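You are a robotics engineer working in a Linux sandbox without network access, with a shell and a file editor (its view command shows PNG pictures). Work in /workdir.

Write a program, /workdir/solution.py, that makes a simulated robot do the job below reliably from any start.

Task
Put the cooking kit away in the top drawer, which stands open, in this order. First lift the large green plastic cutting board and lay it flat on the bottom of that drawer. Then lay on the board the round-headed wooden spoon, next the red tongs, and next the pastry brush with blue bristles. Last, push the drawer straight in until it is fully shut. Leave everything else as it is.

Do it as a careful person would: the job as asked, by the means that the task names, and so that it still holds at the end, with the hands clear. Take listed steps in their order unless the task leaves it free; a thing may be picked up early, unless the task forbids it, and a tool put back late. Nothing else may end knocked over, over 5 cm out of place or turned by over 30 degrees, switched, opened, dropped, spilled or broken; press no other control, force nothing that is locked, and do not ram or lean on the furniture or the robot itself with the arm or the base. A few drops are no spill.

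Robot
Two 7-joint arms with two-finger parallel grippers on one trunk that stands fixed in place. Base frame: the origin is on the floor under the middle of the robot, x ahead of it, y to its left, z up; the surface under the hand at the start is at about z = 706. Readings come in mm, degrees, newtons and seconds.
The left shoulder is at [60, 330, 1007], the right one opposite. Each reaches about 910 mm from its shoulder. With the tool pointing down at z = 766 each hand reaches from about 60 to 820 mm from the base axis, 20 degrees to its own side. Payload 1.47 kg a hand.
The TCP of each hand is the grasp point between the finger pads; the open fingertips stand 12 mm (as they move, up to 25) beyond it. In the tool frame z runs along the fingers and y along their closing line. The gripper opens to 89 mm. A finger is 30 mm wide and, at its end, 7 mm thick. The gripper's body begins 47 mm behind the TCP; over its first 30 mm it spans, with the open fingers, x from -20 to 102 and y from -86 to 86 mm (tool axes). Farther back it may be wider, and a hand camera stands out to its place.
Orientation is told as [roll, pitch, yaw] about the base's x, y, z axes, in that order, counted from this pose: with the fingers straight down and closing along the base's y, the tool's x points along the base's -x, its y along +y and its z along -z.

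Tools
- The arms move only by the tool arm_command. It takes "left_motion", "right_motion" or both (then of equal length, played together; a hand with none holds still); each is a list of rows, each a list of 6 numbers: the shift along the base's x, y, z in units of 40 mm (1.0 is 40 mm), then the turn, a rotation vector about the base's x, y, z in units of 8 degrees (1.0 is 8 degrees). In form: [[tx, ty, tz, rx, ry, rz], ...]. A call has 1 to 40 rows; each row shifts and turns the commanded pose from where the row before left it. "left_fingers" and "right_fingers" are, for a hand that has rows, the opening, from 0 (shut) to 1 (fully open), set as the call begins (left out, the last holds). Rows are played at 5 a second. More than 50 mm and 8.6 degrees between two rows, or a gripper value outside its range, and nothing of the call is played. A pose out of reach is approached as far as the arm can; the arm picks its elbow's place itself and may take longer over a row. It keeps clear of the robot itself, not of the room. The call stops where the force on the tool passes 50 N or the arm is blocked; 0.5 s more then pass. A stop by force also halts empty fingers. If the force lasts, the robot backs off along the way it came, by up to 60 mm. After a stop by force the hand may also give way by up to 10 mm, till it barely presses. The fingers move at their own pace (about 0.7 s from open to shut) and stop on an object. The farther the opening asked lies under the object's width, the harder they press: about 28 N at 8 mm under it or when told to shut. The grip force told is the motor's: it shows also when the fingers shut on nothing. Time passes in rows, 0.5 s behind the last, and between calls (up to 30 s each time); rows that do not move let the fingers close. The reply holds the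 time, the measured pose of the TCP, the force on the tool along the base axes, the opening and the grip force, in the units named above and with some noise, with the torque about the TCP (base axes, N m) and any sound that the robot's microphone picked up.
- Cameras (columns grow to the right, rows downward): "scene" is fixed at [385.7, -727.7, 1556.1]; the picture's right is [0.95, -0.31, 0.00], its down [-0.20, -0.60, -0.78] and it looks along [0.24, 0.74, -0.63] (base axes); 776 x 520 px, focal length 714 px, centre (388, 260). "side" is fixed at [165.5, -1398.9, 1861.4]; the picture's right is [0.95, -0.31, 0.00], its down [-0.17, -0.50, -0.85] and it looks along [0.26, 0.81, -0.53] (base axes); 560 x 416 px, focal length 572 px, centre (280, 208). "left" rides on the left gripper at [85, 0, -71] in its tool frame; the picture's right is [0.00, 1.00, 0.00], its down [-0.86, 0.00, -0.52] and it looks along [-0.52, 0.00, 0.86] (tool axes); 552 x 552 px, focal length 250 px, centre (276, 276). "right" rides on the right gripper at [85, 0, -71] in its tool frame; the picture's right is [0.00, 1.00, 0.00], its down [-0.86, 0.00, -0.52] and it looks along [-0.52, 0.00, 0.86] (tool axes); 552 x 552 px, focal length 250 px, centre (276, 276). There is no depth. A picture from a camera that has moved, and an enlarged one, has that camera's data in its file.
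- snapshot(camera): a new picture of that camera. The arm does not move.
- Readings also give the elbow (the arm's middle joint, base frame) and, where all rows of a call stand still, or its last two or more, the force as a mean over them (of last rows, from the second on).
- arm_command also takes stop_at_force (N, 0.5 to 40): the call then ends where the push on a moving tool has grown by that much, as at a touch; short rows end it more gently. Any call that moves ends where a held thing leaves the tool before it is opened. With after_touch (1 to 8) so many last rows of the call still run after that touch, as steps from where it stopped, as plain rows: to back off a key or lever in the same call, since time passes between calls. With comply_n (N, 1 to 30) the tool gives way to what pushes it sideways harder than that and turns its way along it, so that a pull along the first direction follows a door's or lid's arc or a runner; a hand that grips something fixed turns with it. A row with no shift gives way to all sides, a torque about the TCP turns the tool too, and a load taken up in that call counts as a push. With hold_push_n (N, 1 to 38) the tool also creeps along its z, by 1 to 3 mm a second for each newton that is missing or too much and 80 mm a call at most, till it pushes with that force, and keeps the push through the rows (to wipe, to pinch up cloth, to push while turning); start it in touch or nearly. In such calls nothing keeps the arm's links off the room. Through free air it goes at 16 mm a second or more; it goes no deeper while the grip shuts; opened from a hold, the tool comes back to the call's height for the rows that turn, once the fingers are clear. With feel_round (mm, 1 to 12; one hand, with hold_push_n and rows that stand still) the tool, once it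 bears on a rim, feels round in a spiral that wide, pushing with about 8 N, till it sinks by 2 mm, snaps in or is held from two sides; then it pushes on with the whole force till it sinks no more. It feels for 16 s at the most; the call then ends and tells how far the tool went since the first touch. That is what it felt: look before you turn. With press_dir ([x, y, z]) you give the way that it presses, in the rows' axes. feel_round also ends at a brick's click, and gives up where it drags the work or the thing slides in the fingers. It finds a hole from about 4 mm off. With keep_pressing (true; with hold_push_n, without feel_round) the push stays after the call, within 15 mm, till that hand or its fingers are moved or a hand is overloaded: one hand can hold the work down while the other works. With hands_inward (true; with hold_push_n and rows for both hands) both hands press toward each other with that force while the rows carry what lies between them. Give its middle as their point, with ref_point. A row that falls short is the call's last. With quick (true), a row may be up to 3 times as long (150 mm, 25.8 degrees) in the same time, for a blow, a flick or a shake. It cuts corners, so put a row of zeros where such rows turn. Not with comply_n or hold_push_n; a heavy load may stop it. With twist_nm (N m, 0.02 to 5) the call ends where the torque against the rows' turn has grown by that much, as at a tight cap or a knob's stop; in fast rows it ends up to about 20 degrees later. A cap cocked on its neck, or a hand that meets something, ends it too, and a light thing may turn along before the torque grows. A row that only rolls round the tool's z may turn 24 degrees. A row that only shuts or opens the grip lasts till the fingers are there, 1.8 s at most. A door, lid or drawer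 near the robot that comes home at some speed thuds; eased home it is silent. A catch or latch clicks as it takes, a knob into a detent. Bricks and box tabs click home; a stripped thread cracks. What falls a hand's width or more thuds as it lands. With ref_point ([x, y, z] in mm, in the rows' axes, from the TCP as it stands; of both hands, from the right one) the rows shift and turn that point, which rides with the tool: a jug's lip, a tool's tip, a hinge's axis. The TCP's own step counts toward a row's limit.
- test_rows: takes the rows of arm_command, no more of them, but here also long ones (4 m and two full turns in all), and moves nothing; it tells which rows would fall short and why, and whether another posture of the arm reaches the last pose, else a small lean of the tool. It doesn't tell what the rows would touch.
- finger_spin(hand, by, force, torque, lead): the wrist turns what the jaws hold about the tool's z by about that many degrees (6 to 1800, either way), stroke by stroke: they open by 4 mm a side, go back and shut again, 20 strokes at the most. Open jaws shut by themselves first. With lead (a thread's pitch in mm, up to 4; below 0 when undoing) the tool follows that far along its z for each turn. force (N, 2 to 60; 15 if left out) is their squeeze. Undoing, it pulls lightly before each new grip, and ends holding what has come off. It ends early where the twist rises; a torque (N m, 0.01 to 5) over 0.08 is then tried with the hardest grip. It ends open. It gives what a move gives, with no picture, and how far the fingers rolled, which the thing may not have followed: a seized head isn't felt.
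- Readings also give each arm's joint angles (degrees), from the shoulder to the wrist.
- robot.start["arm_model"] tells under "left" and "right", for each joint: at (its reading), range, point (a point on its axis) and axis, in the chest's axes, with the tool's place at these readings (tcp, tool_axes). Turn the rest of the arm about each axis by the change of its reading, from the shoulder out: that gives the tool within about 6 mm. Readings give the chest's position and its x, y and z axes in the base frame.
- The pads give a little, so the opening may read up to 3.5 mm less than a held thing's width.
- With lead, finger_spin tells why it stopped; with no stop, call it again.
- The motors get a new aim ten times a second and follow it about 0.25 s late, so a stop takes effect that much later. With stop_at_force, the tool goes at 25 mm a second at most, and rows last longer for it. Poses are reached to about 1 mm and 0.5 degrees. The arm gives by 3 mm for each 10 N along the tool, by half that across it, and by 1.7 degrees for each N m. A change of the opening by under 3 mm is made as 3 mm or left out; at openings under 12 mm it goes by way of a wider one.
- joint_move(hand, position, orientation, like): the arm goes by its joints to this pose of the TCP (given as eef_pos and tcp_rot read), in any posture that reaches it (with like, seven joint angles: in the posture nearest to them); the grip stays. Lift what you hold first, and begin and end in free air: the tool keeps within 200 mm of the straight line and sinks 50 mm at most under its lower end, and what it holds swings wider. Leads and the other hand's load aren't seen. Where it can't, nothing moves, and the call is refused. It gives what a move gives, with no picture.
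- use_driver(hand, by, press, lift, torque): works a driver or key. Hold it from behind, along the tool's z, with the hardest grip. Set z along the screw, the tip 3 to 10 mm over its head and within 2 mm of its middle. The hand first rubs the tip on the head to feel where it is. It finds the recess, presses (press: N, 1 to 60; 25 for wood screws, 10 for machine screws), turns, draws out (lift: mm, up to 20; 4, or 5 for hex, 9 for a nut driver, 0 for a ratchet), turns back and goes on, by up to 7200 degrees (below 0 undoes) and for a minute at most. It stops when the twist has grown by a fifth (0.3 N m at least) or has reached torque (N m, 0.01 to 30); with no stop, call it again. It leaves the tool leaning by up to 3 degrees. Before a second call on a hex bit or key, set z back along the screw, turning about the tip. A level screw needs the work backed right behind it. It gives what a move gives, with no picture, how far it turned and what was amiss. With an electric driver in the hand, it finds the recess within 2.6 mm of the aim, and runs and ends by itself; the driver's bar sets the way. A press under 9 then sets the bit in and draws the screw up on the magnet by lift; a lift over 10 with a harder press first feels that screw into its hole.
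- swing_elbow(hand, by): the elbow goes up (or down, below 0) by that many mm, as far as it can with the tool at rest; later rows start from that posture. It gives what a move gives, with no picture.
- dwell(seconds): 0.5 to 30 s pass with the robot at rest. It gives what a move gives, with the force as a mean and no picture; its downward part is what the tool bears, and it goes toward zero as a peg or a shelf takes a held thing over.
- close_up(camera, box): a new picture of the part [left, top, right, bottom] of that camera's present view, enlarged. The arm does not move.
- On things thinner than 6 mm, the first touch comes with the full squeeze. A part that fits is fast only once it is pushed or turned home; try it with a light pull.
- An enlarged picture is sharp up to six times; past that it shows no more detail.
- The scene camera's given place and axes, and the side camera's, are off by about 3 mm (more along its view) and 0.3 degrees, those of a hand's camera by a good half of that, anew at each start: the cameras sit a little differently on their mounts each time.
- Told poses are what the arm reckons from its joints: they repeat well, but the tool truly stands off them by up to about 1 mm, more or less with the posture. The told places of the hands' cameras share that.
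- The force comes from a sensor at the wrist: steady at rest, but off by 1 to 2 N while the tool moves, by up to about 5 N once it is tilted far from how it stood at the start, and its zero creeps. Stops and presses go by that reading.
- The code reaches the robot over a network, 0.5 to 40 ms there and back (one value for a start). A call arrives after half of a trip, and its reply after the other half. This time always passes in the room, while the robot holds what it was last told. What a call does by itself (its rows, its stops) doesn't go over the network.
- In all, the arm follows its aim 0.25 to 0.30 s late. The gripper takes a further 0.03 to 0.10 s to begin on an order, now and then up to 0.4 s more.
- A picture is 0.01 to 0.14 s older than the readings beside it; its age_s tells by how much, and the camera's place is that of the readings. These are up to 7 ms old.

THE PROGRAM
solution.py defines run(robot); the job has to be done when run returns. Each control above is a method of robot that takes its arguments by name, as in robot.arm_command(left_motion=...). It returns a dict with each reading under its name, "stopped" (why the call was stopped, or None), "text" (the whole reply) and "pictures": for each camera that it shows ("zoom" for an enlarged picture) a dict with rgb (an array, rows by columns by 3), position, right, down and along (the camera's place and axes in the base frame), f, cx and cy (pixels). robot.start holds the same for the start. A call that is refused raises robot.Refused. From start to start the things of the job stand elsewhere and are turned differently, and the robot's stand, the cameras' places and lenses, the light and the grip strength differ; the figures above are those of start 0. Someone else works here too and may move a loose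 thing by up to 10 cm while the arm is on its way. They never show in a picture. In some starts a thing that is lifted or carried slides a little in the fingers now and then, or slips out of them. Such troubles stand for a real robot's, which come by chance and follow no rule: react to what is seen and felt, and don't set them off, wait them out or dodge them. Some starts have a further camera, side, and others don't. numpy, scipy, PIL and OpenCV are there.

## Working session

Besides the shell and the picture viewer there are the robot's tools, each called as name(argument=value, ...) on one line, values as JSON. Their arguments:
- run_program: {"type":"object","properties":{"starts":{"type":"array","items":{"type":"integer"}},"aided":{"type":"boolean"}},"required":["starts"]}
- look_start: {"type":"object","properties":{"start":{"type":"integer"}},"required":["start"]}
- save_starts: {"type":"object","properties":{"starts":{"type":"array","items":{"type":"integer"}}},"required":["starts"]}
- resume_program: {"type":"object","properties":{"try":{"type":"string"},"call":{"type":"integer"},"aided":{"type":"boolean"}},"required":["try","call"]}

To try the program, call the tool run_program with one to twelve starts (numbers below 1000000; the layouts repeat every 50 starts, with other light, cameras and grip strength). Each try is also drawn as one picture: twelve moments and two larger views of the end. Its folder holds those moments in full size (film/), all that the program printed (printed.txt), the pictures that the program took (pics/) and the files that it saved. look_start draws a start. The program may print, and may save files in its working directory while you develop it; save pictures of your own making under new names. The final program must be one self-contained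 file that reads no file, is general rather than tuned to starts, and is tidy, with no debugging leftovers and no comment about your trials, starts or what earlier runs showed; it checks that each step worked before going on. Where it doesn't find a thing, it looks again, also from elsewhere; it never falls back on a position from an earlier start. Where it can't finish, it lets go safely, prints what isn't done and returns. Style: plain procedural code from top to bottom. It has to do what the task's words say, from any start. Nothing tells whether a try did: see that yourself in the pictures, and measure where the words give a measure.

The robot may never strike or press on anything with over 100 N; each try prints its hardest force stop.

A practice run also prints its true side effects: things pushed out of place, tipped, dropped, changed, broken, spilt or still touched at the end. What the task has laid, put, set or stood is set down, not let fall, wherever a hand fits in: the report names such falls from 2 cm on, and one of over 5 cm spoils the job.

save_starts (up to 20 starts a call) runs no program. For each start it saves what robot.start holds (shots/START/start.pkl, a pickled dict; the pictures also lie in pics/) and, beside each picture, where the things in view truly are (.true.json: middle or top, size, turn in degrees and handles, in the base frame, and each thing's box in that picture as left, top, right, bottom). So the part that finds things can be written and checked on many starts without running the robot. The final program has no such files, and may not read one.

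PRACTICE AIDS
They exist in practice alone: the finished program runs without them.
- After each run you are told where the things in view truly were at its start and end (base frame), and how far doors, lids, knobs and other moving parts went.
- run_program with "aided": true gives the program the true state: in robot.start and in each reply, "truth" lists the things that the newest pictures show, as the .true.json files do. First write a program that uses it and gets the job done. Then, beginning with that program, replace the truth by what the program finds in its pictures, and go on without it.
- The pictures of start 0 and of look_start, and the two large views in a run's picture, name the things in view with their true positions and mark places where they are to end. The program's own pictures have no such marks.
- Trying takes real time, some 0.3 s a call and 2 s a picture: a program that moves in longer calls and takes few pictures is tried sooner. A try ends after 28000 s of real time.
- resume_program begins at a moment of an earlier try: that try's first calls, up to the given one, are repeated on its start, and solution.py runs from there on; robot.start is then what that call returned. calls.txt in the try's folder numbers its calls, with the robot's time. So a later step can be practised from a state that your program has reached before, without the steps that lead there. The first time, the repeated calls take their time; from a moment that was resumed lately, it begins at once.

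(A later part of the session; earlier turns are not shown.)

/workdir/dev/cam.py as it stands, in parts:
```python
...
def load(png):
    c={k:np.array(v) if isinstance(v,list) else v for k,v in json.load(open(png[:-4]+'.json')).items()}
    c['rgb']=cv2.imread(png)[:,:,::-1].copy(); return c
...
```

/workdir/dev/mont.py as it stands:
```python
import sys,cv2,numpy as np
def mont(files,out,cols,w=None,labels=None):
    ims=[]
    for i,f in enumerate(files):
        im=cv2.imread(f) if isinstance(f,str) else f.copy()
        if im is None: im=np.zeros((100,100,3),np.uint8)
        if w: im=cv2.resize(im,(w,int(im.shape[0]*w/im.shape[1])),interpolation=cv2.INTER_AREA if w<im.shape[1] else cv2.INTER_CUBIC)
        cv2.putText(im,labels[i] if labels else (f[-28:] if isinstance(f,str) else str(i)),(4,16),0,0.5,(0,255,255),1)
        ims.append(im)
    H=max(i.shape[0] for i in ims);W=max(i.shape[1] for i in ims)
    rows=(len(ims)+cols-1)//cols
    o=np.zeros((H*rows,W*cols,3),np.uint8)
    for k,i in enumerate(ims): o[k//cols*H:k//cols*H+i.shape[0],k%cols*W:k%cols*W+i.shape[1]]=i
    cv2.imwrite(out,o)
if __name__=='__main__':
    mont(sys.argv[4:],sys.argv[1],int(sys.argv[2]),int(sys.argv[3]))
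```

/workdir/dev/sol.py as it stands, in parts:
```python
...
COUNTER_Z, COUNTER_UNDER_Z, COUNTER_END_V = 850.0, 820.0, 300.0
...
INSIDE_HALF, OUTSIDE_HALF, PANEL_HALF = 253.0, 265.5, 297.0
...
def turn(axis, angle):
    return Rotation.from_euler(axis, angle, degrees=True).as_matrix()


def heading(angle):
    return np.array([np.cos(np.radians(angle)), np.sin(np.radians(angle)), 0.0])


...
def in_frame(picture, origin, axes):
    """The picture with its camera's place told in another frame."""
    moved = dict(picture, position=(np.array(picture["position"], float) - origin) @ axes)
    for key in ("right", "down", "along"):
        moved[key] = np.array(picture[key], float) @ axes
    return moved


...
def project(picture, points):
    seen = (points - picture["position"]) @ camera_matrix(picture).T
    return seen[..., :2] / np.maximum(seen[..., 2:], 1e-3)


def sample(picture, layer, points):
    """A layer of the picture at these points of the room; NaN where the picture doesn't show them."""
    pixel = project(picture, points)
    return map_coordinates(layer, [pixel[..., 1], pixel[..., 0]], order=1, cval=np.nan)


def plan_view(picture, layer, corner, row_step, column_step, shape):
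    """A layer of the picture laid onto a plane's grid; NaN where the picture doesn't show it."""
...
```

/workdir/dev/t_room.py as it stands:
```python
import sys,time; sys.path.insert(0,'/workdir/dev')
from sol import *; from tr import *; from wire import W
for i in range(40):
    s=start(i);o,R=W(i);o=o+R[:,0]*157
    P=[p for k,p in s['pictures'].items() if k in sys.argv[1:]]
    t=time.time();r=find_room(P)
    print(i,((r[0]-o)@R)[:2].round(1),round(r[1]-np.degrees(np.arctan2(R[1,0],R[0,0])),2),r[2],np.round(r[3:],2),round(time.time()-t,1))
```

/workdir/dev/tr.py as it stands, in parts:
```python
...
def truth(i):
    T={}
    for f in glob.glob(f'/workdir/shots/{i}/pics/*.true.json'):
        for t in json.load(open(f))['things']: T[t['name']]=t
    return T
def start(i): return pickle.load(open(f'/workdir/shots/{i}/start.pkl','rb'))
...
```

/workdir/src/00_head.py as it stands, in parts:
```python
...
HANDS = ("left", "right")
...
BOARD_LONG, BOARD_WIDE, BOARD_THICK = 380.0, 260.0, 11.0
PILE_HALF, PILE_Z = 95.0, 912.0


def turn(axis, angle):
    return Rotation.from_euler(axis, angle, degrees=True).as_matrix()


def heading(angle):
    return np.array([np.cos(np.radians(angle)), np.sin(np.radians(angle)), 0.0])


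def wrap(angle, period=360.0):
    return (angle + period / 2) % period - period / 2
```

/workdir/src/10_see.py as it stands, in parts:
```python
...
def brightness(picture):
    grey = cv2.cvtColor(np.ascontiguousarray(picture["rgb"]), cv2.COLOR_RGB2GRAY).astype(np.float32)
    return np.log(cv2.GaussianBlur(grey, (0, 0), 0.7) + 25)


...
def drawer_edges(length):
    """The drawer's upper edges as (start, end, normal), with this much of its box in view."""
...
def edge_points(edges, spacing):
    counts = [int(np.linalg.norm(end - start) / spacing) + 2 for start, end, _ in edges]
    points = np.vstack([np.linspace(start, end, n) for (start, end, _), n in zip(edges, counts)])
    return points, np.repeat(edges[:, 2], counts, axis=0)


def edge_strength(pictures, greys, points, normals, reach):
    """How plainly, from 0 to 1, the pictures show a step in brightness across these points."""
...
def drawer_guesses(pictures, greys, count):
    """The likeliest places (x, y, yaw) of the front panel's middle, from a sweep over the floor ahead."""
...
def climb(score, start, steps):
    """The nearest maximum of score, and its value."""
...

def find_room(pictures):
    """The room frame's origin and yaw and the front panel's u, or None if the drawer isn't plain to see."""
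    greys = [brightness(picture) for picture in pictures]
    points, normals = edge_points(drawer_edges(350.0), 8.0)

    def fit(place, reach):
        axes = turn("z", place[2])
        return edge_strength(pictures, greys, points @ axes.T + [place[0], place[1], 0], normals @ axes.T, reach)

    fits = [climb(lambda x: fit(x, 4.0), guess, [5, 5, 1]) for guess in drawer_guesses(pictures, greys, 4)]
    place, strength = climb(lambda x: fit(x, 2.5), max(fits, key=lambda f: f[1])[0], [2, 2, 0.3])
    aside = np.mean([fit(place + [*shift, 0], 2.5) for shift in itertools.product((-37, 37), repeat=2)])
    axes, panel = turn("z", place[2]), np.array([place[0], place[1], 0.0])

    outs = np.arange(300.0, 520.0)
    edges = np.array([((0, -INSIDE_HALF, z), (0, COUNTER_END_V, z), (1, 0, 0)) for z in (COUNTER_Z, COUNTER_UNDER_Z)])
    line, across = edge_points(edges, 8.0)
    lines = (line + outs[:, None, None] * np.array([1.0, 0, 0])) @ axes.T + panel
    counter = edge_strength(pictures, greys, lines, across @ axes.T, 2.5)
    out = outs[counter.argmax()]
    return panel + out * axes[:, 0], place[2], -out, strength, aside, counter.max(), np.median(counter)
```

View /workdir/v/a.png

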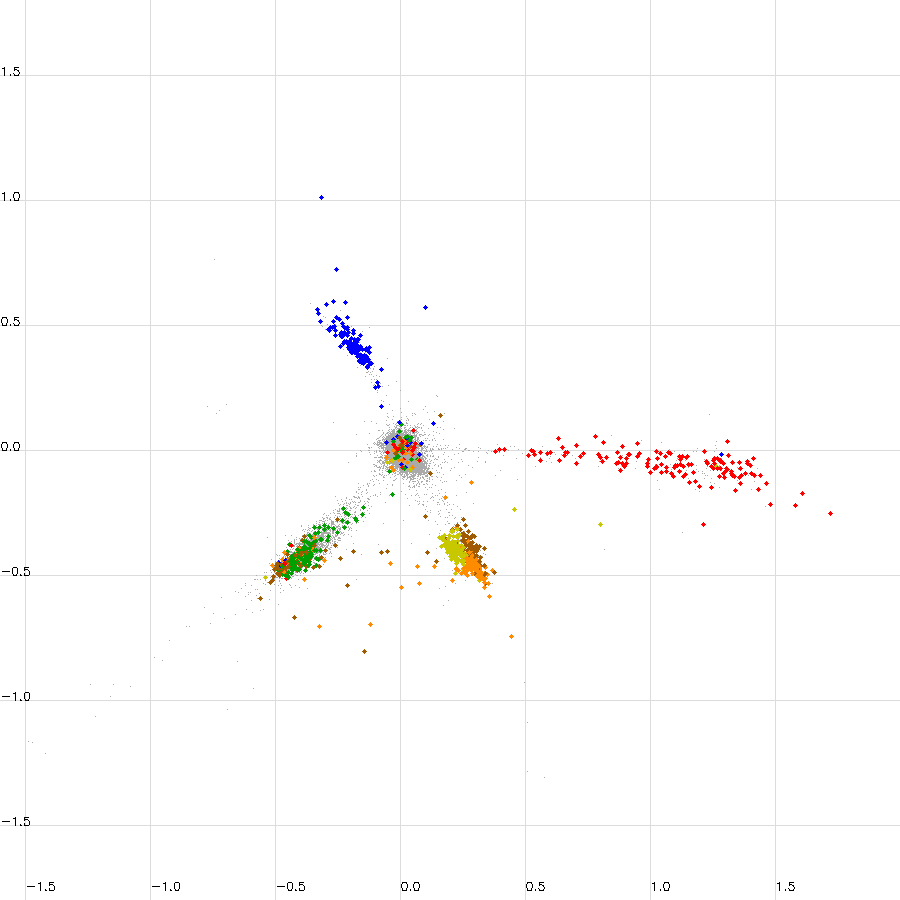

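```bash
cd /workdir; python3 - <<'E'
import re
s=open('src/10_see.py').read()
i=s.index('def find_room')
s=s[:i]+'''def find_room(pictures):
    """The room frame's origin and yaw and the front panel's u, or None if the drawer isn't plain to see."""
    greys = [brightness(picture) for picture in pictures]
    points, normals = edge_points(drawer_edges(350.0), 8.0)

    def fit(place, reach=2.5):
        axes = turn("z", place[2])
        return edge_strength(pictures, greys, points @ axes.T + [place[0], place[1], 0], normals @ axes.T, reach)

    fits = [climb(lambda x: fit(x, 4.0), guess, [5, 5, 1]) for guess in drawer_guesses(pictures, greys, 4)]
    rough = max(fits, key=lambda f: f[1])[0]
    shifted = [rough + shift * heading(rough[2]) for shift in np.arange(-24.0, 25.0, 6.0)]
    place, strength = max((climb(fit, guess, [2, 2, 0.3]) for guess in shifted), key=lambda f: f[1])
    aside = np.mean([fit(place + [*shift, 0]) for shift in itertools.product((-37, 37), repeat=2)])
    axes, panel = turn("z", place[2]), np.array([place[0], place[1], 0.0])

    outs = np.arange(300.0, 520.0)
    edges = np.array([((0, -INSIDE_HALF, z), (0, COUNTER_END_V, z), (1, 0, 0)) for z in (COUNTER_Z, COUNTER_UNDER_Z)])
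    line, across = edge_points(edges, 8.0)
    lines = (line + outs[:, None, None] * np.array([1.0, 0, 0])) @ axes.T + panel
    counter = edge_strength(pictures, greys, lines, across @ axes.T, 2.5)
    out = outs[counter.argmax()]
    return panel + out * axes[:, 0], place[2], -out, strength, aside, counter.max(), np.median(counter)
'''
open('src/10_see.py','w').write(s)
E
cat src/*.py > dev/sol.py; (python3 dev/t_room.py left right scene > /tmp/a.txt &  python3 dev/t_room.py left right > /tmp/b.txt; wait); paste /tmp/a.txt /tmp/b.txt
```

```text
0 [0.7 1.9] -0.02 -439.0 [0.54 0.18 0.48 0.13] 1.6	0 [-33.    2.5] 0.1 -406.0 [0.59 0.17 0.54 0.15] 1.1
1 [-5.  -2.1] -0.08 -435.0 [0.59 0.22 0.56 0.15] 1.5	1 [-6.3  2. ] -0.11 -433.0 [0.53 0.23 0.55 0.18] 1.1
2 [-3.5  6.8] 0.58 -435.0 [0.28 0.11 0.43 0.1 ] 1.5	2 [393.9 -15.6] -0.2 -392.0 [0.34 0.12 0.21 0.1 ] 1.0
3 [2.1 1.5] 0.16 -439.0 [0.66 0.21 0.47 0.12] 1.5	3 [-34.3   1.4] 0.05 -403.0 [0.65 0.2  0.5  0.14] 1.0
4 [-5.8 -3.8] -0.04 -435.0 [0.5  0.15 0.45 0.1 ] 1.6	4 [-7.7 -5.5] -0.06 -433.0 [0.42 0.1  0.56 0.12] 1.0
5 [-4.2 -0.9] 0.01 -437.0 [0.53 0.15 0.6  0.12] 1.5	5 [-3.7  0.9] 0.29 -436.0 [0.46 0.17 0.54 0.13] 1.0
6 [-1.  -0.6] -0.15 -438.0 [0.52 0.12 0.51 0.13] 1.6	6 [-0.7 -0.5] -0.18 -439.0 [0.5  0.11 0.41 0.16] 1.0
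7 [-3.  -1.3] -0.19 -437.0 [0.64 0.17 0.54 0.12] 1.5	7 [-4.6 -0. ] -0.01 -435.0 [0.63 0.18 0.56 0.14] 1.0
8 [-0.3  3.7] 0.03 -438.0 [0.64 0.2  0.49 0.11] 1.5	8 [-2.3  3.8] 0.04 -437.0 [0.64 0.19 0.53 0.12] 1.0
9 [-5.3 -0.5] -0.34 -434.0 [0.38 0.13 0.29 0.09] 1.5	9 [-10.2  12.6] -0.02 -431.0 [0.25 0.07 0.3  0.1 ] 1.0
10 [-1.2 -3.1] 0.02 -436.0 [0.48 0.15 0.43 0.12] 1.7	10 [-2.  -1.6] -0.0 -436.0 [0.5  0.14 0.5  0.15] 1.1
11 [-1.7  2. ] -0.01 -446.0 [0.5  0.31 0.31 0.12] 1.6	11 [-1.5  0.4] -0.01 -437.0 [0.51 0.28 0.43 0.14] 1.1
12 [-3.  1.] 0.09 -440.0 [0.5  0.12 0.49 0.11] 1.6	12 [-3.1  2. ] -0.03 -439.0 [0.47 0.11 0.52 0.12] 1.0
13 [-7.4 -0.7] -0.02 -435.0 [0.53 0.12 0.41 0.11] 1.6	13 [485.5  41.2] -0.19 -490.0 [0.35 0.15 0.17 0.1 ] 1.0
14 [-0.   0.9] -0.2 -440.0 [0.53 0.19 0.41 0.1 ] 1.6	14 [-4.3 -0.6] -0.13 -437.0 [0.64 0.2  0.52 0.1 ] 1.0
15 [-1.8 -0.3] 0.03 -439.0 [0.54 0.15 0.44 0.1 ] 1.7	15 [-3.4 -0.8] -0.0 -432.0 [0.51 0.16 0.52 0.13] 1.0
16 [-7.1 -1.2] -0.09 -434.0 [0.51 0.16 0.48 0.12] 1.6	16 [-4.4  3.3] -0.01 -435.0 [0.57 0.13 0.49 0.14] 1.0
17 [0.9 1.2] -0.03 -438.0 [0.46 0.18 0.47 0.11] 1.6	17 [-3.5 -0.1] -0.03 -434.0 [0.5  0.17 0.55 0.12] 1.1
18 [0.5 0.6] -0.17 -439.0 [0.46 0.18 0.42 0.12] 1.8	18 [-32.8  -1. ] -0.21 -406.0 [0.44 0.15 0.52 0.11] 1.1
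19 [-2.3 -0.1] -0.06 -437.0 [0.65 0.16 0.55 0.11] 1.5	19 [-3.2 -1.1] -0.04 -436.0 [0.64 0.17 0.54 0.14] 1.2
20 [-0.9  3.1] 0.4 -439.0 [0.49 0.28 0.41 0.12] 1.6	20 [ 0.1 -2.9] -0.15 -442.0 [0.42 0.26 0.37 0.15] 1.2
21 [-0.4  1.1] -0.0 -437.0 [0.5  0.2  0.52 0.11] 1.6	21 [-3.6  0.5] 0.05 -434.0 [0.48 0.19 0.56 0.12] 1.2
22 [-3.1 -5.1] 0.23 -436.0 [0.55 0.2  0.53 0.16] 1.5	22 [-33.2  -3.3] -0.11 -406.0 [0.53 0.19 0.51 0.19] 1.2
23 [-0.2 -1.6] -0.01 -438.0 [0.58 0.33 0.54 0.13] 1.6	23 [-2.3  0.3] 0.13 -437.0 [0.54 0.29 0.4  0.12] 1.1
24 [0.6 1.1] -0.02 -439.0 [0.65 0.2  0.54 0.09] 1.5	24 [-27.9   1. ] -0.02 -410.0 [0.67 0.21 0.53 0.1 ] 1.0
25 [-3.3 -4.2] 0.25 -436.0 [0.55 0.15 0.51 0.12] 1.6	25 [-32.3   4.7] 0.26 -407.0 [0.5  0.17 0.53 0.13] 1.1
26 [-2.9 -1.6] 0.13 -435.0 [0.57 0.21 0.49 0.1 ] 1.6	26 [-4.   1.4] 0.13 -434.0 [0.56 0.2  0.56 0.1 ] 1.1
27 [-4.9 -2.9] -0.49 -438.0 [0.48 0.16 0.58 0.12] 1.6	27 [-4.5 -3.6] -0.14 -434.0 [0.4  0.12 0.56 0.14] 1.1
28 [-1.3 -1. ] -0.3 -434.0 [0.48 0.22 0.39 0.1 ] 1.5	28 [-1.5 -0.7] -0.32 -434.0 [0.51 0.2  0.55 0.12] 1.1
29 [ 0.2 -0.6] -0.09 -440.0 [0.53 0.21 0.44 0.12] 1.4	29 [-31.7  -1.1] -0.07 -408.0 [0.61 0.21 0.55 0.13] 1.2
30 [-0.8  2.2] 0.25 -437.0 [0.55 0.33 0.47 0.1 ] 1.3	30 [-2.5  1. ] 0.1 -443.0 [0.58 0.34 0.47 0.11] 1.2
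31 [-5.4  0.7] 0.13 -436.0 [0.47 0.19 0.58 0.13] 1.2	31 [-3.7 -1.5] -0.17 -436.0 [0.53 0.17 0.57 0.15] 1.2
32 [-0.6 -1.9] 0.17 -436.0 [0.5  0.17 0.57 0.11] 1.3	32 [-30.5  -3.1] -0.03 -408.0 [0.43 0.15 0.52 0.1 ] 1.3
33 [-1.5 -1. ] -0.11 -440.0 [0.63 0.36 0.44 0.11] 1.3	33 [-5. -0.] -0.0 -437.0 [0.68 0.38 0.5  0.13] 1.2
34 [-1.9 -5.3] -0.12 -438.0 [0.55 0.14 0.39 0.13] 1.2	34 [ 0.4 -0. ] 0.0 -440.0 [0.45 0.12 0.49 0.17] 1.2
35 [-0.9  1.4] -0.06 -437.0 [0.5  0.19 0.63 0.07] 1.3	35 [-0.8  1.8] -0.01 -437.0 [0.49 0.15 0.56 0.09] 1.1
36 [-5.7  2.5] -0.07 -466.0 [0.51 0.2  0.42 0.1 ] 1.3	36 [-2.7  2.3] 0.04 -434.0 [0.56 0.18 0.52 0.13] 1.1
37 [-2.4 -0.8] 0.04 -438.0 [0.54 0.17 0.46 0.12] 1.3	37 [-33.1  -0.1] 0.29 -407.0 [0.46 0.16 0.56 0.13] 1.1
38 [ 1.1 -2.2] 0.01 -438.0 [0.57 0.32 0.53 0.15] 1.3	38 [-1.8  1.3] 0.18 -436.0 [0.55 0.3  0.51 0.18] 1.1
39 [-4.7 -3.4] -0.04 -435.0 [0.59 0.15 0.46 0.11] 1.4	39 [-0.3 -3.4] -0.03 -439.0 [0.54 0.16 0.42 0.12] 1.1
```

```bash
cd /workdir; cat > src/20_things.py <<'E'


# ---------------------------------------------------------------- finding the board and the utensils

def colour_layers(picture, on_hand):
    """For each colour, how much each pixel is of it (0 to 1); NaN where a hand hides its camera's view."""
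    rgb = cv2.GaussianBlur(picture["rgb"].astype(np.float32), (0, 0), 0.6)
    logs = np.log(rgb + 12)
    tint = logs[..., 0] - logs[..., 1] + 1j * (logs[..., 2] - logs[..., 1])
    light = np.where(rgb.max(axis=2) < 252, rgb.min(axis=2), 0)
    white = tint[light >= np.percentile(light, 80)]
    tint -= np.median(white.real) + 1j * np.median(white.imag)
    below = ((np.arange(len(rgb)) - picture["cy"]) / picture["f"])[:, None]
    hidden = on_hand & ((below > 0.72) | ((below > 0) & (rgb.max(axis=2) < 50)))
    layers = {}
    for colour, (hue, saturation) in COLOURS.items():
        off_hue = wrap(np.angle(tint, deg=True) - hue)
        layer = np.clip(2.5 * np.abs(tint) / saturation - 0.75, 0, 1) * np.exp(-(off_hue / 35) ** 4)
        layers[colour] = np.where(hidden, np.nan, layer).astype(np.float32)
    return layers


def stencil(name):
    """For each colour of a thing, points in its own frame and their weights: + on it, - in a band round it."""
    parts = {}
    for colour, low, high, spine in SHAPES[name]:
        x, y, half = np.array(spine, float).T
        step = np.clip(half.max() / 8, 2.5, 8.0)
        band = 4 + (high - low) / 2
        for along in np.arange(x[0] + step / 2, x[-1], step):
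            middle, reach = np.interp(along, x, y), np.interp(along, x, half)
            count = int(np.ceil(2 * reach / step))
            for across, z in itertools.product((np.arange(count) + 0.5) / count * 2 - 1, np.linspace(low, high, 3)):
                parts.setdefault(colour, []).append((along, middle + across * reach, z, 2 * reach * step / count / 3))
            for side in (-1, 1) if not y.any() else (np.sign(y[-1]),):
                parts[colour].append((along, middle + side * (reach + band), (low + high) / 2, -4 * step))
    area = sum(point[3] for points in parts.values() for point in points if point[3] > 0)
    return {colour: (np.array(points)[:, :3], np.array(points)[:, 3] / area) for colour, points in parts.items()}


def placed(points, place):
    """Points of a thing's own frame, for the thing lying at place = (u, v, z, yaw)."""
    return points @ turn("z", place[3]).T + place[:3]


def agreement(pictures, parts, place):
    """How well the pictures bear out a thing at this place; near cameras count for more."""
    trust = np.array([np.linalg.norm(picture["position"] - place[:3]) ** -2 for picture in pictures])
    scores = [sum(np.nansum((sample(picture, picture["layers"][colour], placed(points, place)) - 0.3 * (weights > 0))
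                            * weights) for colour, (points, weights) in parts.items()) for picture in pictures]
    return trust @ scores / trust.sum()


def share_seen(pictures, parts, place):
    """The share of a thing at this place that at least one picture shows in its right colour."""
    share = 0.0
    for colour, (points, weights) in parts.items():
        seen = np.nan_to_num([sample(p, p["layers"][colour], placed(points, place)) for p in pictures])
        share += np.where(weights > 0, seen.max(axis=0), seen.min(axis=0)) @ weights
    return share


def sweep(pictures, parts, z, low, high, count):
    """The likeliest places of a thing lying at height z with its middle between low and high (u, v)."""
    cell, margin = 4.0, 60
    corner = np.array([*low, z + np.mean([points[:, 2].mean() for points, _ in parts.values()])])
    corner[:2] -= margin * cell
    shape = tuple(int(n) + 2 * margin for n in np.subtract(high, low) / cell)
    views = {}
    for colour in parts:
        plans = [plan_view(p, p["layers"][colour], corner, [cell, 0, 0], [0, cell, 0], shape) for p in pictures]
        views[colour] = cv2.GaussianBlur(np.nan_to_num(np.array(plans) - 0.3).sum(axis=0), (0, 0), 0.8)
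    peaks = []
    for yaw in np.arange(-180.0, 180.0, 4.0):
        score = 0.0
        for colour, (points, weights) in parts.items():
            kernel = np.zeros((2 * margin + 1,) * 2, np.float32)
            np.add.at(kernel, tuple(np.round(placed(points, [0, 0, 0, yaw])[:, :2].T / cell).astype(int) + margin), weights)
            score = score + cv2.matchTemplate(views[colour], kernel, cv2.TM_CCORR)
        row, column = np.unravel_index(score.argmax(), score.shape)
        peaks.append((score.max(), low[0] + row * cell, low[1] + column * cell, z, yaw))
    tops = [peak for i, peak in enumerate(peaks) if peak[0] >= max(peaks[i - 1][0], peaks[(i + 1) % len(peaks)][0])]
    return [np.array(peak[1:]) for peak in sorted(tops, reverse=True)[:count]]


def fit_thing(pictures, name, supports):
    """The place (u, v, z of its underside, yaw) of a thing on one of the supports, and the share of it seen."""
    parts = stencil(name)
    fits = []
    for z, low, high in supports:
        for guess in sweep(pictures, parts, z, low, high, 2):
            best, score = climb(lambda x: agreement(pictures, parts, np.insert(x, 2, z)), guess[[0, 1, 3]], [4, 4, 2])
            fits.append((score, np.insert(best, 2, z)))
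    place = max(fits, key=lambda fit: fit[0])[1]
    return place, share_seen(pictures, parts, place)
E
python3 - <<'E'
s=open('/workdir/src/00_head.py').read()
s=s.replace('''PILE_HALF, PILE_Z = 95.0, 912.0
''','''PILE_HALF, PILE_Z = 95.0, 912.0

# Hue and saturation of each colour, in the plane of log(red / green) and log(blue / green).
COLOURS = {"red": (-3.0, 0.8), "wood": (-58.0, 0.45), "green": (-133.0, 0.5), "blue": (114.0, 0.42)}

# Each thing's coloured parts as it lies, x toward its head: colour, z from and to, spine of (x, y, half width).
SHAPES = {
    "board": [("green", 9, 11, [(-190, 0, 120), (-180, 0, 130), (180, 0, 130), (190, 0, 120)])],
    "spoon": [("wood", 5, 9, [(-150, 0, 6), (66, 0, 6), (72, 0, 13), (86, 0, 20), (108, 0, 24), (130, 0, 21),
                              (143, 0, 13), (150, 0, 4)])],
    "tongs": [("red", low, 30 - low, [(x, side * y, half) for x, y, half in spine]) for side in (-1, 1)
              for low, spine in ((8, [(-138, 3, 3), (-112, 4, 4)]), (8, [(-100, 7, 3), (42, 23.5, 3)]),
                                 (6, [(84, 28, 2.5), (138, 33, 2.5)]))],
    "brush": [("wood", 4, 7, [(-103, 0, 5), (-95, 0, 9), (-30, 0, 8.5), (41, 0, 12.5)]),
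              ("blue", 5, 10, [(41, 0, 18), (103, 0, 18)])],
}
''')
open('/workdir/src/00_head.py','w').write(s)
E
cat src/*.py > dev/sol.py
cat > dev/t_fit.py <<'E'
import sys,time; sys.path.insert(0,'/workdir/dev')
from sol import *; from tr import *; from wire import W
import cam; from mont import mont
o,R=W(0);o=o+R[:,0]*157
def pic(f):
    p=in_frame(cam.load(f),o,R); p['layers']=colour_layers(p,'left' in f or 'right' in f); return p
def draw(p,name,place,k=2):
    im=cv2.resize(p['rgb'][:,:,::-1],None,fx=k,fy=k,interpolation=cv2.INTER_CUBIC) if not isinstance(p,tuple) else p[1]
    p=p[0] if isinstance(p,tuple) else p
    for c,(P,w) in stencil(name).items():
        for u,ww in zip((project(p,placed(P,place))+.5)*k,w):
            if abs(u).max()<5000: cv2.circle(im,(int(u[0]),int(u[1])),0,(255,255,0) if ww>0 else (255,0,255),-1)
    return p,im
if __name__=='__main__':
  ims=[]
  for f in('runs/008_start0/pics/063_right.png','runs/009_start0/pics/101_right.png'):
    p=pic(f);d=p
    for n in('spoon','tongs','brush'):
        t=time.time();pl,sh=fit_thing([p],n,[(850,(-30,-420),(540,300))]);print(n,pl.round(1),round(sh,2),time.time()-t)
        d=draw(d,n,pl,2.5)
    ims.append(d[1][:1100,400:])
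  mont(ims,'v/a.png',2)
E
python3 dev/t_fit.py
```

```text
spoon [ 203.1  -61.4  850.  -180.4] 0.98 0.11497282981872559
tongs [ 1.447e+02 -1.913e+02  8.500e+02  1.000e-01] 0.8 0.10798859596252441
brush [ 105.1 -269.8  850.   172.6] 0.87 0.1918947696685791
spoon [ 212.  -343.4  850.   171.1] 0.41 0.10936641693115234
tongs [ 1.482e+02 -1.786e+02  8.500e+02 -6.000e-01] 0.73 0.10831022262573242
brush [ 108.3 -327.8  850.   171.1] 0.91 0.19875478744506836
```

View /workdir/v/a.png

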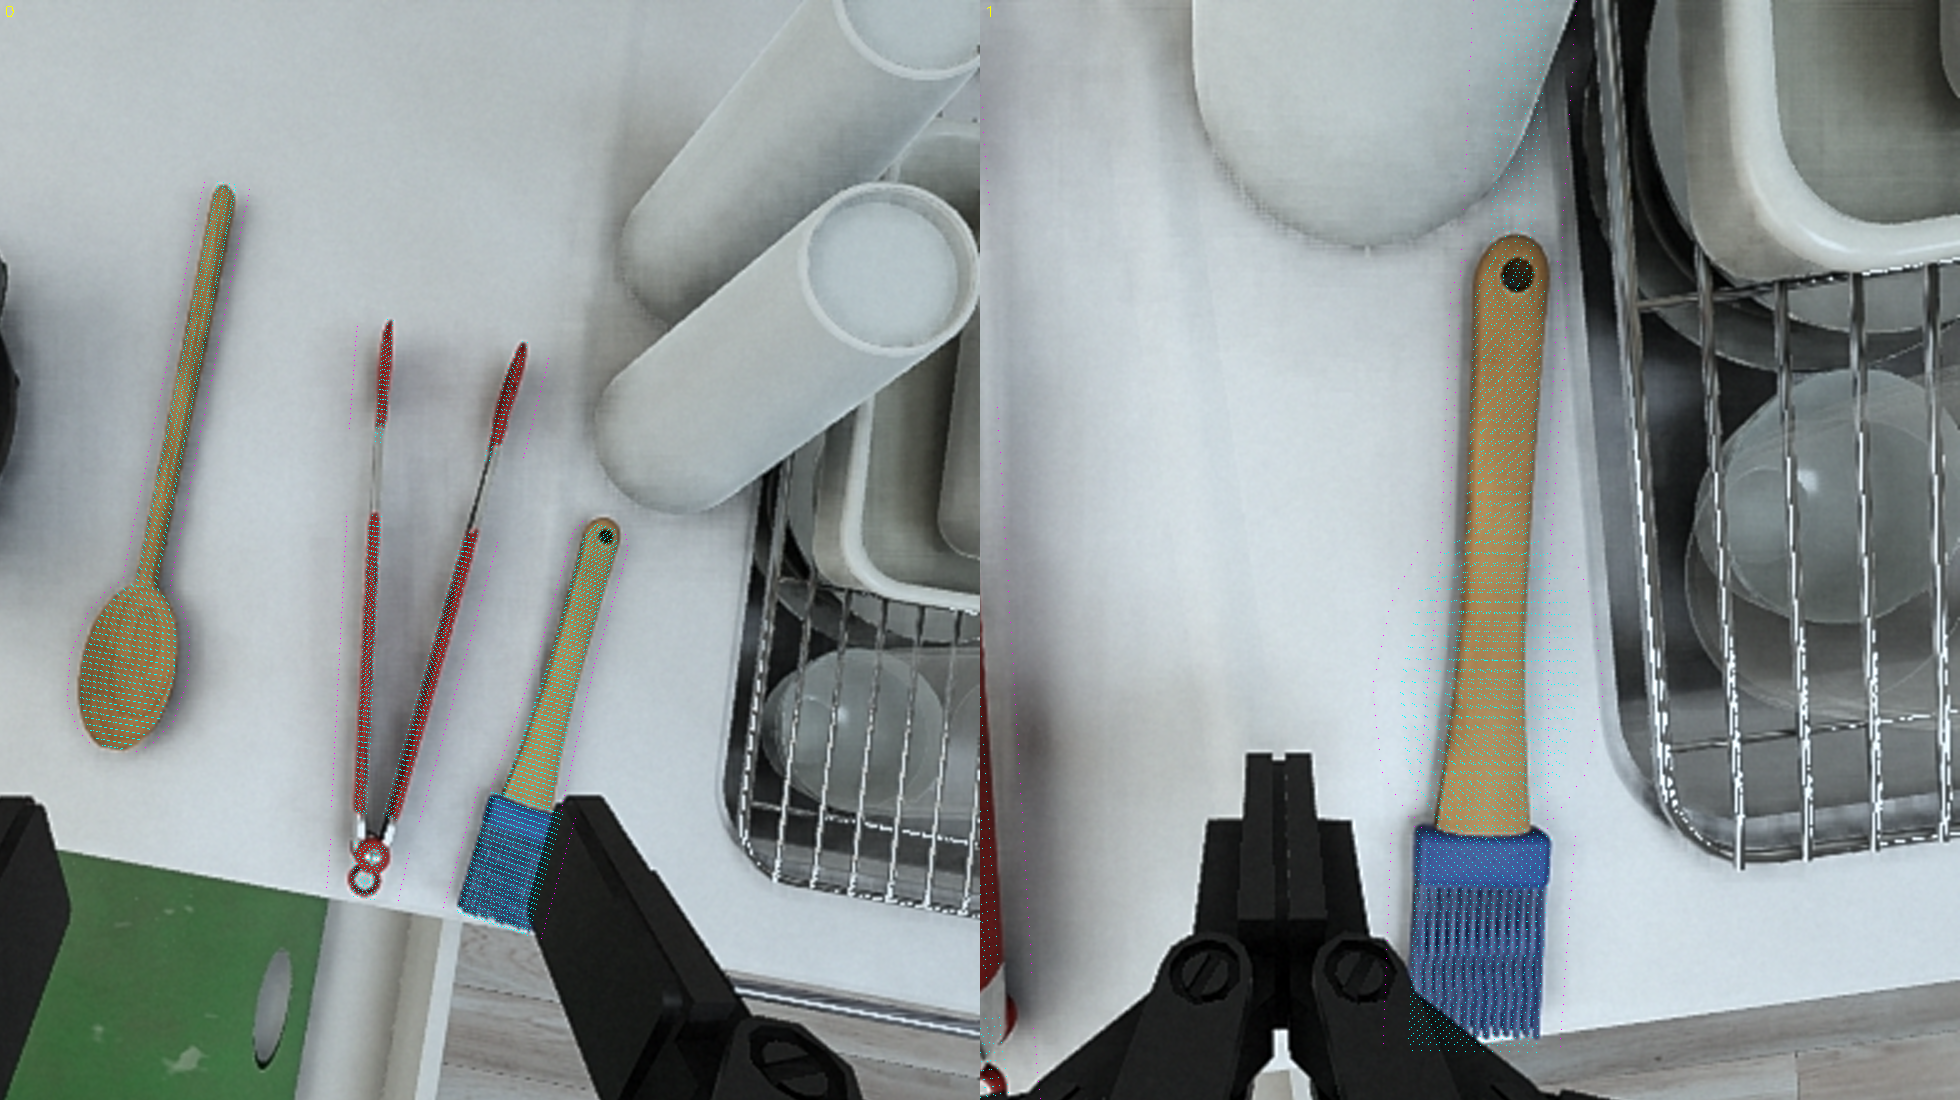

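```bash
cd /workdir; sed -i 's/(41, 0, 18), (103, 0, 18)/(41, 0, 18), (100, 0, 18)/' src/00_head.py; cat src/*.py > dev/sol.py
cat > dev/t_all.py <<'E'
import sys,time; sys.path.insert(0,'/workdir/dev')
from sol import *; from tr import *; from wire import W
N={'board':'plastic board','spoon':'wooden spoon','tongs':'tongs','brush':'pastry brush'}
for i in range(int(sys.argv[1]),40,2):
    s=start(i);o,R=W(i);o=o+R[:,0]*157;T=truth(i);y0=np.degrees(np.arctan2(R[1,0],R[0,0]))
    P=[]
    for k,p in s['pictures'].items():
        if k=='side':continue
        p=in_frame(p,o,R);p['layers']=colour_layers(p,k in HANDS);P.append(p)
    out=f'{i:2d} ';t0=time.time()
    for n in N:
        pl,sh=fit_thing(P,n,[(911.5 if n=='board' else 850,(-30,-420),(540,300))])
        t=T[N[n]];c=(t['centre']-o)@R;yaw=t['yaw']-y0
        d=(pl[:3]-c)@turn('z',yaw)
        if n=='tongs': d+=[10,14,0]
        out+=f'{n} {d[0]:4.0f} {d[1]:4.0f} {wrap(pl[3]-yaw,180 if n=="board" else 360):5.1f} {sh:.2f} | '
    print(out,round(time.time()-t0,1))
E
export OMP_NUM_THREADS=1; (python3 dev/t_all.py 0 > /tmp/a.txt &  python3 dev/t_all.py 1 > /tmp/b.txt; wait); cat /tmp/a.txt /tmp/b.txt | sort -n
```

```text
 0 board    1  -16  -0.2 0.99 | spoon   -1   -1  -1.7 0.96 | tongs    1    4  -0.2 0.83 | brush   -0   -2   0.6 0.99 |  0.8
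 1 board    0  -19   0.2 0.99 | spoon    2   -2   0.1 0.97 | tongs   -3   -3  -0.2 0.78 | brush    4    0  -0.4 0.98 |  0.8
 2 board    2  -11   2.5 0.98 | spoon   -1   -3  -0.3 0.95 | tongs -416  195  43.9 0.00 | brush    2   -3   0.6 0.93 |  0.7
 3 board   -2  -18   1.2 0.99 | spoon -134 -259  11.5 0.51 | tongs   -2   -0  -0.3 0.71 | brush    8    0  -0.5 0.96 |  0.8
 4 board    3  -20  -0.6 0.97 | spoon   -8   -1  -0.1 0.77 | tongs   -8   -2  -0.0 0.88 | brush    7   -1  -0.1 0.92 |  0.7
 5 board   -1  -17   1.5 0.95 | spoon    2    1   0.1 0.87 | tongs   -3   -2  -0.3 0.86 | brush    1   -1  -0.1 0.96 |  0.7
 6 board   -3   -9   2.7 0.99 | spoon   -0    1  -0.5 0.67 | tongs   -5    2  -1.0 0.88 | brush    4    0  -0.5 0.97 |  0.7
 7 board    2  -18   0.9 0.99 | spoon   -2   -1  -0.5 0.94 | tongs    1    0  -0.3 0.82 | brush    0    0  -0.4 0.95 |  0.8
 8 board    1  -17   1.0 0.99 | spoon  -21 -145 -164.4 0.50 | tongs    2    1  -0.6 0.72 | brush   -0   -3  -1.4 0.96 |  0.8
 9 board   -3    1   0.5 0.98 | spoon    3   -1   0.3 0.92 | tongs   -5    2   0.0 0.69 | brush    1    3   0.2 0.89 |  0.7
10 board    1  -11   0.2 0.99 | spoon   -5    4   0.3 0.73 | tongs   -2    2  -0.0 0.80 | brush    4   -2   0.5 0.91 |  0.8
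11 board    4  -10   2.1 0.99 | spoon    1    0   0.1 0.98 | tongs   -1   -1  -0.1 0.88 | brush    1    1   0.3 0.97 |  0.8
12 board   -0  -16  -0.1 0.97 | spoon  287  187 171.7 0.52 | tongs    1    0  -0.4 0.90 | brush    5   -1   0.1 0.96 |  0.7
13 board    1  -16  -0.0 0.99 | spoon  228  289 -167.7 0.38 | tongs   -4   -2  -0.5 0.74 | brush    4    1  -0.5 0.91 |  0.7
14 board   -1   -3   0.6 0.99 | spoon -140 -229   2.9 0.55 | tongs   -3    1   0.3 0.83 | brush    1   -1  -0.4 0.97 |  0.8
15 board    0  -14   0.9 1.00 | spoon   -4    0  -0.5 0.95 | tongs   -0   -1   0.4 0.85 | brush  -21  -83 176.4 0.49 |  0.8
16 board    6  -22   0.2 0.98 | spoon   -7   -3   0.2 0.82 | tongs    5    2  -0.1 0.84 | brush   -2    2  -1.4 0.97 |  0.7
17 board    4  -18   1.8 0.99 | spoon    0   -0   0.1 0.88 | tongs    2    2   0.1 0.84 | brush    2    1  -0.5 0.95 |  0.8
18 board   -2  -16   1.4 0.98 | spoon   -2   -4  -0.2 0.95 | tongs    0   -1  -0.5 0.82 | brush    4    1   0.1 0.93 |  0.7
19 board    1   -0   0.3 0.99 | spoon -299 -212  -3.1 0.48 | tongs   -1    1   0.4 0.83 | brush    3    1   0.1 0.96 |  0.7
20 board   -5   -3  -2.1 0.97 | spoon   -2   -4   0.6 0.95 | tongs   -2   -6   0.5 0.82 | brush    4    1  -0.4 0.95 |  0.7
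21 board   -3  -18   1.2 0.99 | spoon   -4   -1   0.5 0.67 | tongs   -0   -0   0.0 0.78 | brush    0   -1   0.6 0.97 |  0.7
22 board   -4  -17   0.9 0.99 | spoon  -22  407 -109.8 0.62 | tongs   -6    1   0.2 0.89 | brush    2   -1   0.1 0.98 |  0.8
23 board   13  -13   4.0 0.95 | spoon   -3    0  -0.6 0.98 | tongs    0   -0  -0.2 0.90 | brush    3   -0   0.3 0.96 |  0.8
24 board   -1  -10   1.0 0.99 | spoon   -7   -3  -0.2 0.95 | tongs    3    0   0.1 0.90 | brush   -1    2  -1.4 0.98 |  0.7
25 board   -2  -12  -0.2 0.99 | spoon   -0    0  -0.3 0.94 | tongs   -0   -3   0.5 0.85 | brush    1    1  -0.5 0.92 |  0.7
26 board   -1   -2   1.4 0.99 | spoon    2    1   0.0 0.99 | tongs    2    0  -0.8 0.68 | brush    5    1   0.4 0.94 |  0.7
27 board   -3  -19   1.8 0.99 | spoon    2   -1   0.1 0.98 | tongs    1   -1   0.2 0.84 | brush    3    0   0.3 0.89 |  0.8
28 board    2    8   0.1 0.99 | spoon -294 -191 -30.8 0.45 | tongs    6   -1  -0.8 0.80 | brush   -3   -2   0.2 0.89 |  0.7
29 board   -1  -11   0.2 0.99 | spoon    7    1   0.1 0.97 | tongs    1    1   0.3 0.79 | brush    8   -0   0.1 0.95 |  0.8
30 board   -0  -11   3.8 0.99 | spoon    2    2   0.7 0.97 | tongs    5   10   0.8 0.80 | brush    4    2   0.9 0.96 |  0.8
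31 board   -2  -21   1.3 0.98 | spoon    1   -0   0.4 0.90 | tongs   -4    0  -0.2 0.79 | brush   -1    0   0.4 0.96 |  0.8
32 board   -2  -15   0.7 0.99 | spoon  178  172 175.4 0.49 | tongs   -1    0  -0.2 0.77 | brush    4    1   0.2 0.95 |  0.7
33 board    6  -14   1.6 0.99 | spoon   -3    1   0.4 0.99 | tongs   -2   -2  -0.0 0.75 | brush    3   -2   0.5 0.97 |  0.8
34 board    3  -11   0.5 0.99 | spoon    1   -1   0.1 0.84 | tongs   -1    0  -0.4 0.65 | brush    0   -3  -0.7 0.96 |  0.8
35 board   -0  -16   0.7 0.99 | spoon    3   -0  -0.1 0.97 | tongs    6   14 -170.5 0.32 | brush    5    0  -0.0 0.98 |  0.8
36 board    3  -14   2.1 0.95 | spoon   -2    2  -0.4 0.97 | tongs    6   -2  -0.6 0.85 | brush    3   -1  -0.8 0.98 |  0.8
37 board    2  -18   1.7 0.94 | spoon    2   -2   1.2 0.78 | tongs   -3    1   0.3 0.69 | brush    1    3   1.2 0.96 |  0.7
38 board    4   -5   1.7 0.94 | spoon   -1    2   0.1 0.96 | tongs   -0   -2  -0.4 0.83 | brush   -0   -1  -0.2 0.96 |  0.7
39 board    3   -4   0.5 0.99 | spoon   -4    3  -0.4 0.96 | tongs   -1   -3  -0.3 0.73 | brush    2   -3  -0.0 0.97 |  0.7
```

```bash
cd /workdir; python3 - <<'E'
s=open('src/20_things.py').read()
i=s.index('def stencil'); j=s.index('def placed')
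s=s[:i]+'''def stencil(name):
    """For each colour of a thing, points in its own frame just inside (weight +) and outside (-) its outline."""
    parts = {}
    for colour, low, high, spine in SHAPES[name]:
        x, y, half = np.array(spine, float).T
        corners = np.concatenate([x + 1j * (y - half), (x + 1j * (y + half))[::-1]])
        for start, end in zip(corners, np.roll(corners, -1)):
            count = int(abs(end - start) / 6) + 1
            outward = -1j * (end - start) / abs(end - start)
            for share, z, (out, weight) in itertools.product((np.arange(count) + 0.5) / count, (low, high),
                                                             ((-2, 1.0), (4, -0.5))):
                point = start + share * (end - start) + out * outward
                parts.setdefault(colour, []).append((point.real, point.imag, z, weight * abs(end - start) / count))
    total = sum(point[3] for points in parts.values() for point in points if point[3] > 0)
    return {colour: (np.array(points)[:, :3], np.array(points)[:, 3] / total) for colour, points in parts.items()}


'''+s[j:]
s=s.replace("share += np.where(weights > 0, seen.max(axis=0), seen.min(axis=0)) @ weights","share += seen.max(axis=0) @ np.maximum(weights, 0)")
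open('src/20_things.py','w').write(s)
s=open('src/00_head.py').read()
s=s.replace('("green", 9, 11,','("green", 1, 11,')
open('src/00_head.py','w').write(s)
E
cat src/*.py > dev/sol.py; export OMP_NUM_THREADS=1; (python3 dev/t_all.py 0 > /tmp/a.txt &  python3 dev/t_all.py 1 > /tmp/b.txt; wait); cat /tmp/a.txt /tmp/b.txt | sort -n;  python3 dev/mont.py v/a.png 3 600 shots/{1,16,31}/pics/000_left.png runs/004_start0/pics/{004,006,011}_left.png
```

```text
 0 board   -6    3   0.6 0.86 | spoon  -15  221 172.0 0.46 | tongs    6    3  -0.1 0.78 | brush    0   -1   0.2 0.99 |  0.6
 1 board    3   -3  -0.2 0.90 | spoon    3   -2   0.0 0.95 | tongs   -3   -3  -0.2 0.82 | brush    5    2  -0.2 0.92 |  0.6
 2 board   -7   -3   0.6 0.84 | spoon   -2   -3  -0.4 0.88 | tongs -412  213  55.0 0.00 | brush    4   -3   0.7 0.85 |  0.6
 3 board   -2    4   0.1 0.87 | spoon -137 -262 -166.1 0.50 | tongs   -2   -0  -0.3 0.79 | brush    8   -1  -0.3 0.92 |  0.6
 4 board   59   56 -89.2 0.60 | spoon -213 -216 171.9 0.46 | tongs   -8   -1   0.0 0.86 | brush    8   -2  -0.3 0.83 |  0.6
 5 board   -0   -2   0.0 0.80 | spoon   27  172 176.4 0.50 | tongs   -2   -1  -0.6 0.84 | brush    0   -2  -0.5 0.92 |  0.6
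 6 board   -1    4   0.2 0.85 | spoon  191  169  -6.2 0.53 | tongs    4    0  -0.6 0.88 | brush    0    1  -0.2 0.90 |  0.6
 7 board    1    1  -0.5 0.82 | spoon    8 -172   7.1 0.50 | tongs   -1    0   0.0 0.76 | brush    2    0  -0.1 0.89 |  0.6
 8 board   -4    4  -0.2 0.83 | spoon  -14 -143  16.4 0.47 | tongs    3    1  -0.6 0.77 | brush   -1   -3  -1.3 0.90 |  0.6
 9 board   -2    1  -0.1 0.84 | spoon    4   -1   0.4 0.86 | tongs   -4    2   0.0 0.69 | brush    1    3   0.2 0.77 |  0.5
10 board    2    7   0.1 0.81 | spoon   36  236 162.2 0.50 | tongs   -1    2   0.2 0.77 | brush    5   -2   0.2 0.81 |  0.6
11 board   -5   -9   0.4 0.88 | spoon   -2   -0   0.2 0.96 | tongs    1   -1  -0.0 0.85 | brush   -0    0   0.2 0.94 |  0.6
12 board   -0   -1  -0.2 0.89 | spoon  298  189  -2.5 0.48 | tongs    3   -0  -0.5 0.87 | brush    3   -0   0.8 0.92 |  0.6
13 board    1    1  -0.3 0.96 | spoon  223  287  10.1 0.46 | tongs   -3   -2  -0.6 0.77 | brush    5    2  -0.3 0.81 |  0.6
14 board   -2    3   0.0 0.99 | spoon   -2 -219   3.5 0.51 | tongs   -1    1   0.2 0.82 | brush    1    2  -0.1 0.93 |  0.6
15 board   -3    2   0.3 0.86 | spoon   -4    1  -0.9 0.92 | tongs   -1   -1  -0.2 0.80 | brush  -58  -78 178.1 0.49 |  0.6
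16 board    1   -6  -0.0 0.71 | spoon -316 -260 -158.9 0.48 | tongs    7    2   0.0 0.85 | brush   -4    1  -0.5 0.92 |  0.6
17 board   -2    3  -0.3 0.83 | spoon  280  235  17.4 0.50 | tongs    3    2   0.2 0.88 | brush    3    2  -0.5 0.88 |  0.5
18 board   -2    5   0.0 0.96 | spoon   -2   -4  -0.3 0.92 | tongs   -3   -1  -0.8 0.80 | brush    6    2  -0.1 0.83 |  0.6
19 board   -0    1  -0.4 0.82 | spoon -157 -218  -2.5 0.50 | tongs   -0    1   0.1 0.84 | brush    3    1   0.2 0.92 |  0.6
20 board   -4    0   0.1 0.86 | spoon   -1   -4   0.5 0.86 | tongs   -2   -6   0.4 0.86 | brush    3    2  -0.4 0.83 |  0.6
21 board   -2    0   1.0 0.91 | spoon    9  247 174.3 0.45 | tongs    2   -1   0.5 0.72 | brush    1   -0   0.8 0.90 |  0.6
22 board    0   -1   0.1 0.91 | spoon  -72  276 -110.2 0.49 | tongs   -0    1   0.5 0.88 | brush    4   -2  -0.3 0.94 |  0.6
23 board   -3   -0   0.5 0.83 | spoon   -1   -0  -0.6 0.94 | tongs    3   -0  -0.2 0.88 | brush    4    0   0.2 0.90 |  0.6
24 board   -2    3   0.9 0.97 | spoon   20  186 -146.0 0.48 | tongs    4    1   0.1 0.88 | brush    1    1  -0.7 0.97 |  0.5
25 board   -4   -3   0.0 0.94 | spoon  -56 -227  17.6 0.49 | tongs   -1   -3   0.3 0.87 | brush    2   -0  -0.9 0.87 |  0.6
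26 board    3    0   0.2 0.90 | spoon    4    1   1.7 0.96 | tongs    2    1  -0.3 0.66 | brush    5    2   0.9 0.80 |  0.5
27 board   -1   -4   0.3 0.89 | spoon    1   -1   0.1 0.97 | tongs   -2   -1   0.3 0.83 | brush    4    1   0.5 0.81 |  0.6
28 board   -3   11   0.4 0.86 | spoon -285 -199 152.6 0.47 | tongs   17   -4   0.2 0.86 | brush   -7   -1   1.0 0.68 |  0.5
29 board   -1    6  -0.1 0.83 | spoon    5    1   0.1 0.96 | tongs    4    1   0.3 0.80 | brush    8   -0  -0.1 0.89 |  0.6
30 board   -7    1   0.8 0.95 | spoon    1    2   0.8 0.93 | tongs    5   10   0.8 0.78 | brush    3    1   0.3 0.89 |  0.6
31 board   -1   -2   0.9 0.81 | spoon   30  167 176.8 0.50 | tongs   -4    0  -0.1 0.79 | brush   -2    1  -0.0 0.87 |  0.6
32 board    0    1   0.5 0.83 | spoon   43  184 174.8 0.50 | tongs    1   -0  -0.1 0.81 | brush    5   -0   0.0 0.89 |  0.5
33 board    1    3  -0.1 0.81 | spoon   -0    0  -0.1 0.99 | tongs   -0   -2  -0.1 0.74 | brush    3   -3   0.7 0.89 |  0.6
34 board    4    5   1.6 0.60 | spoon   79  225 163.2 0.52 | tongs   -2    0  -0.6 0.62 | brush    2    1  -1.1 0.85 |  0.5
35 board   -1   -1   0.7 0.81 | spoon    3   -0   0.0 0.94 | tongs -336  377  71.7 0.00 | brush    4    0   0.2 0.96 |  0.5
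36 board   -2   -5  -0.4 0.80 | spoon   -3   -0   0.4 0.94 | tongs    1   -2  -0.9 0.83 | brush    3   -0  -0.9 0.90 |  0.6
37 board   -6   -1  -0.4 0.72 | spoon   20  168 168.8 0.51 | tongs   -5    1   0.3 0.67 | brush   -0    3   0.2 0.90 |  0.6
38 board   -5    3  -0.0 0.74 | spoon  301 -128  73.6 0.47 | tongs   -0   -1  -0.3 0.78 | brush   -1    0  -0.0 0.94 |  0.6
39 board    0    9   0.7 0.99 | spoon   -2    3  -0.5 0.92 | tongs   -2   -3  -0.3 0.74 | brush   -0   -2   0.0 0.92 |  0.6
```

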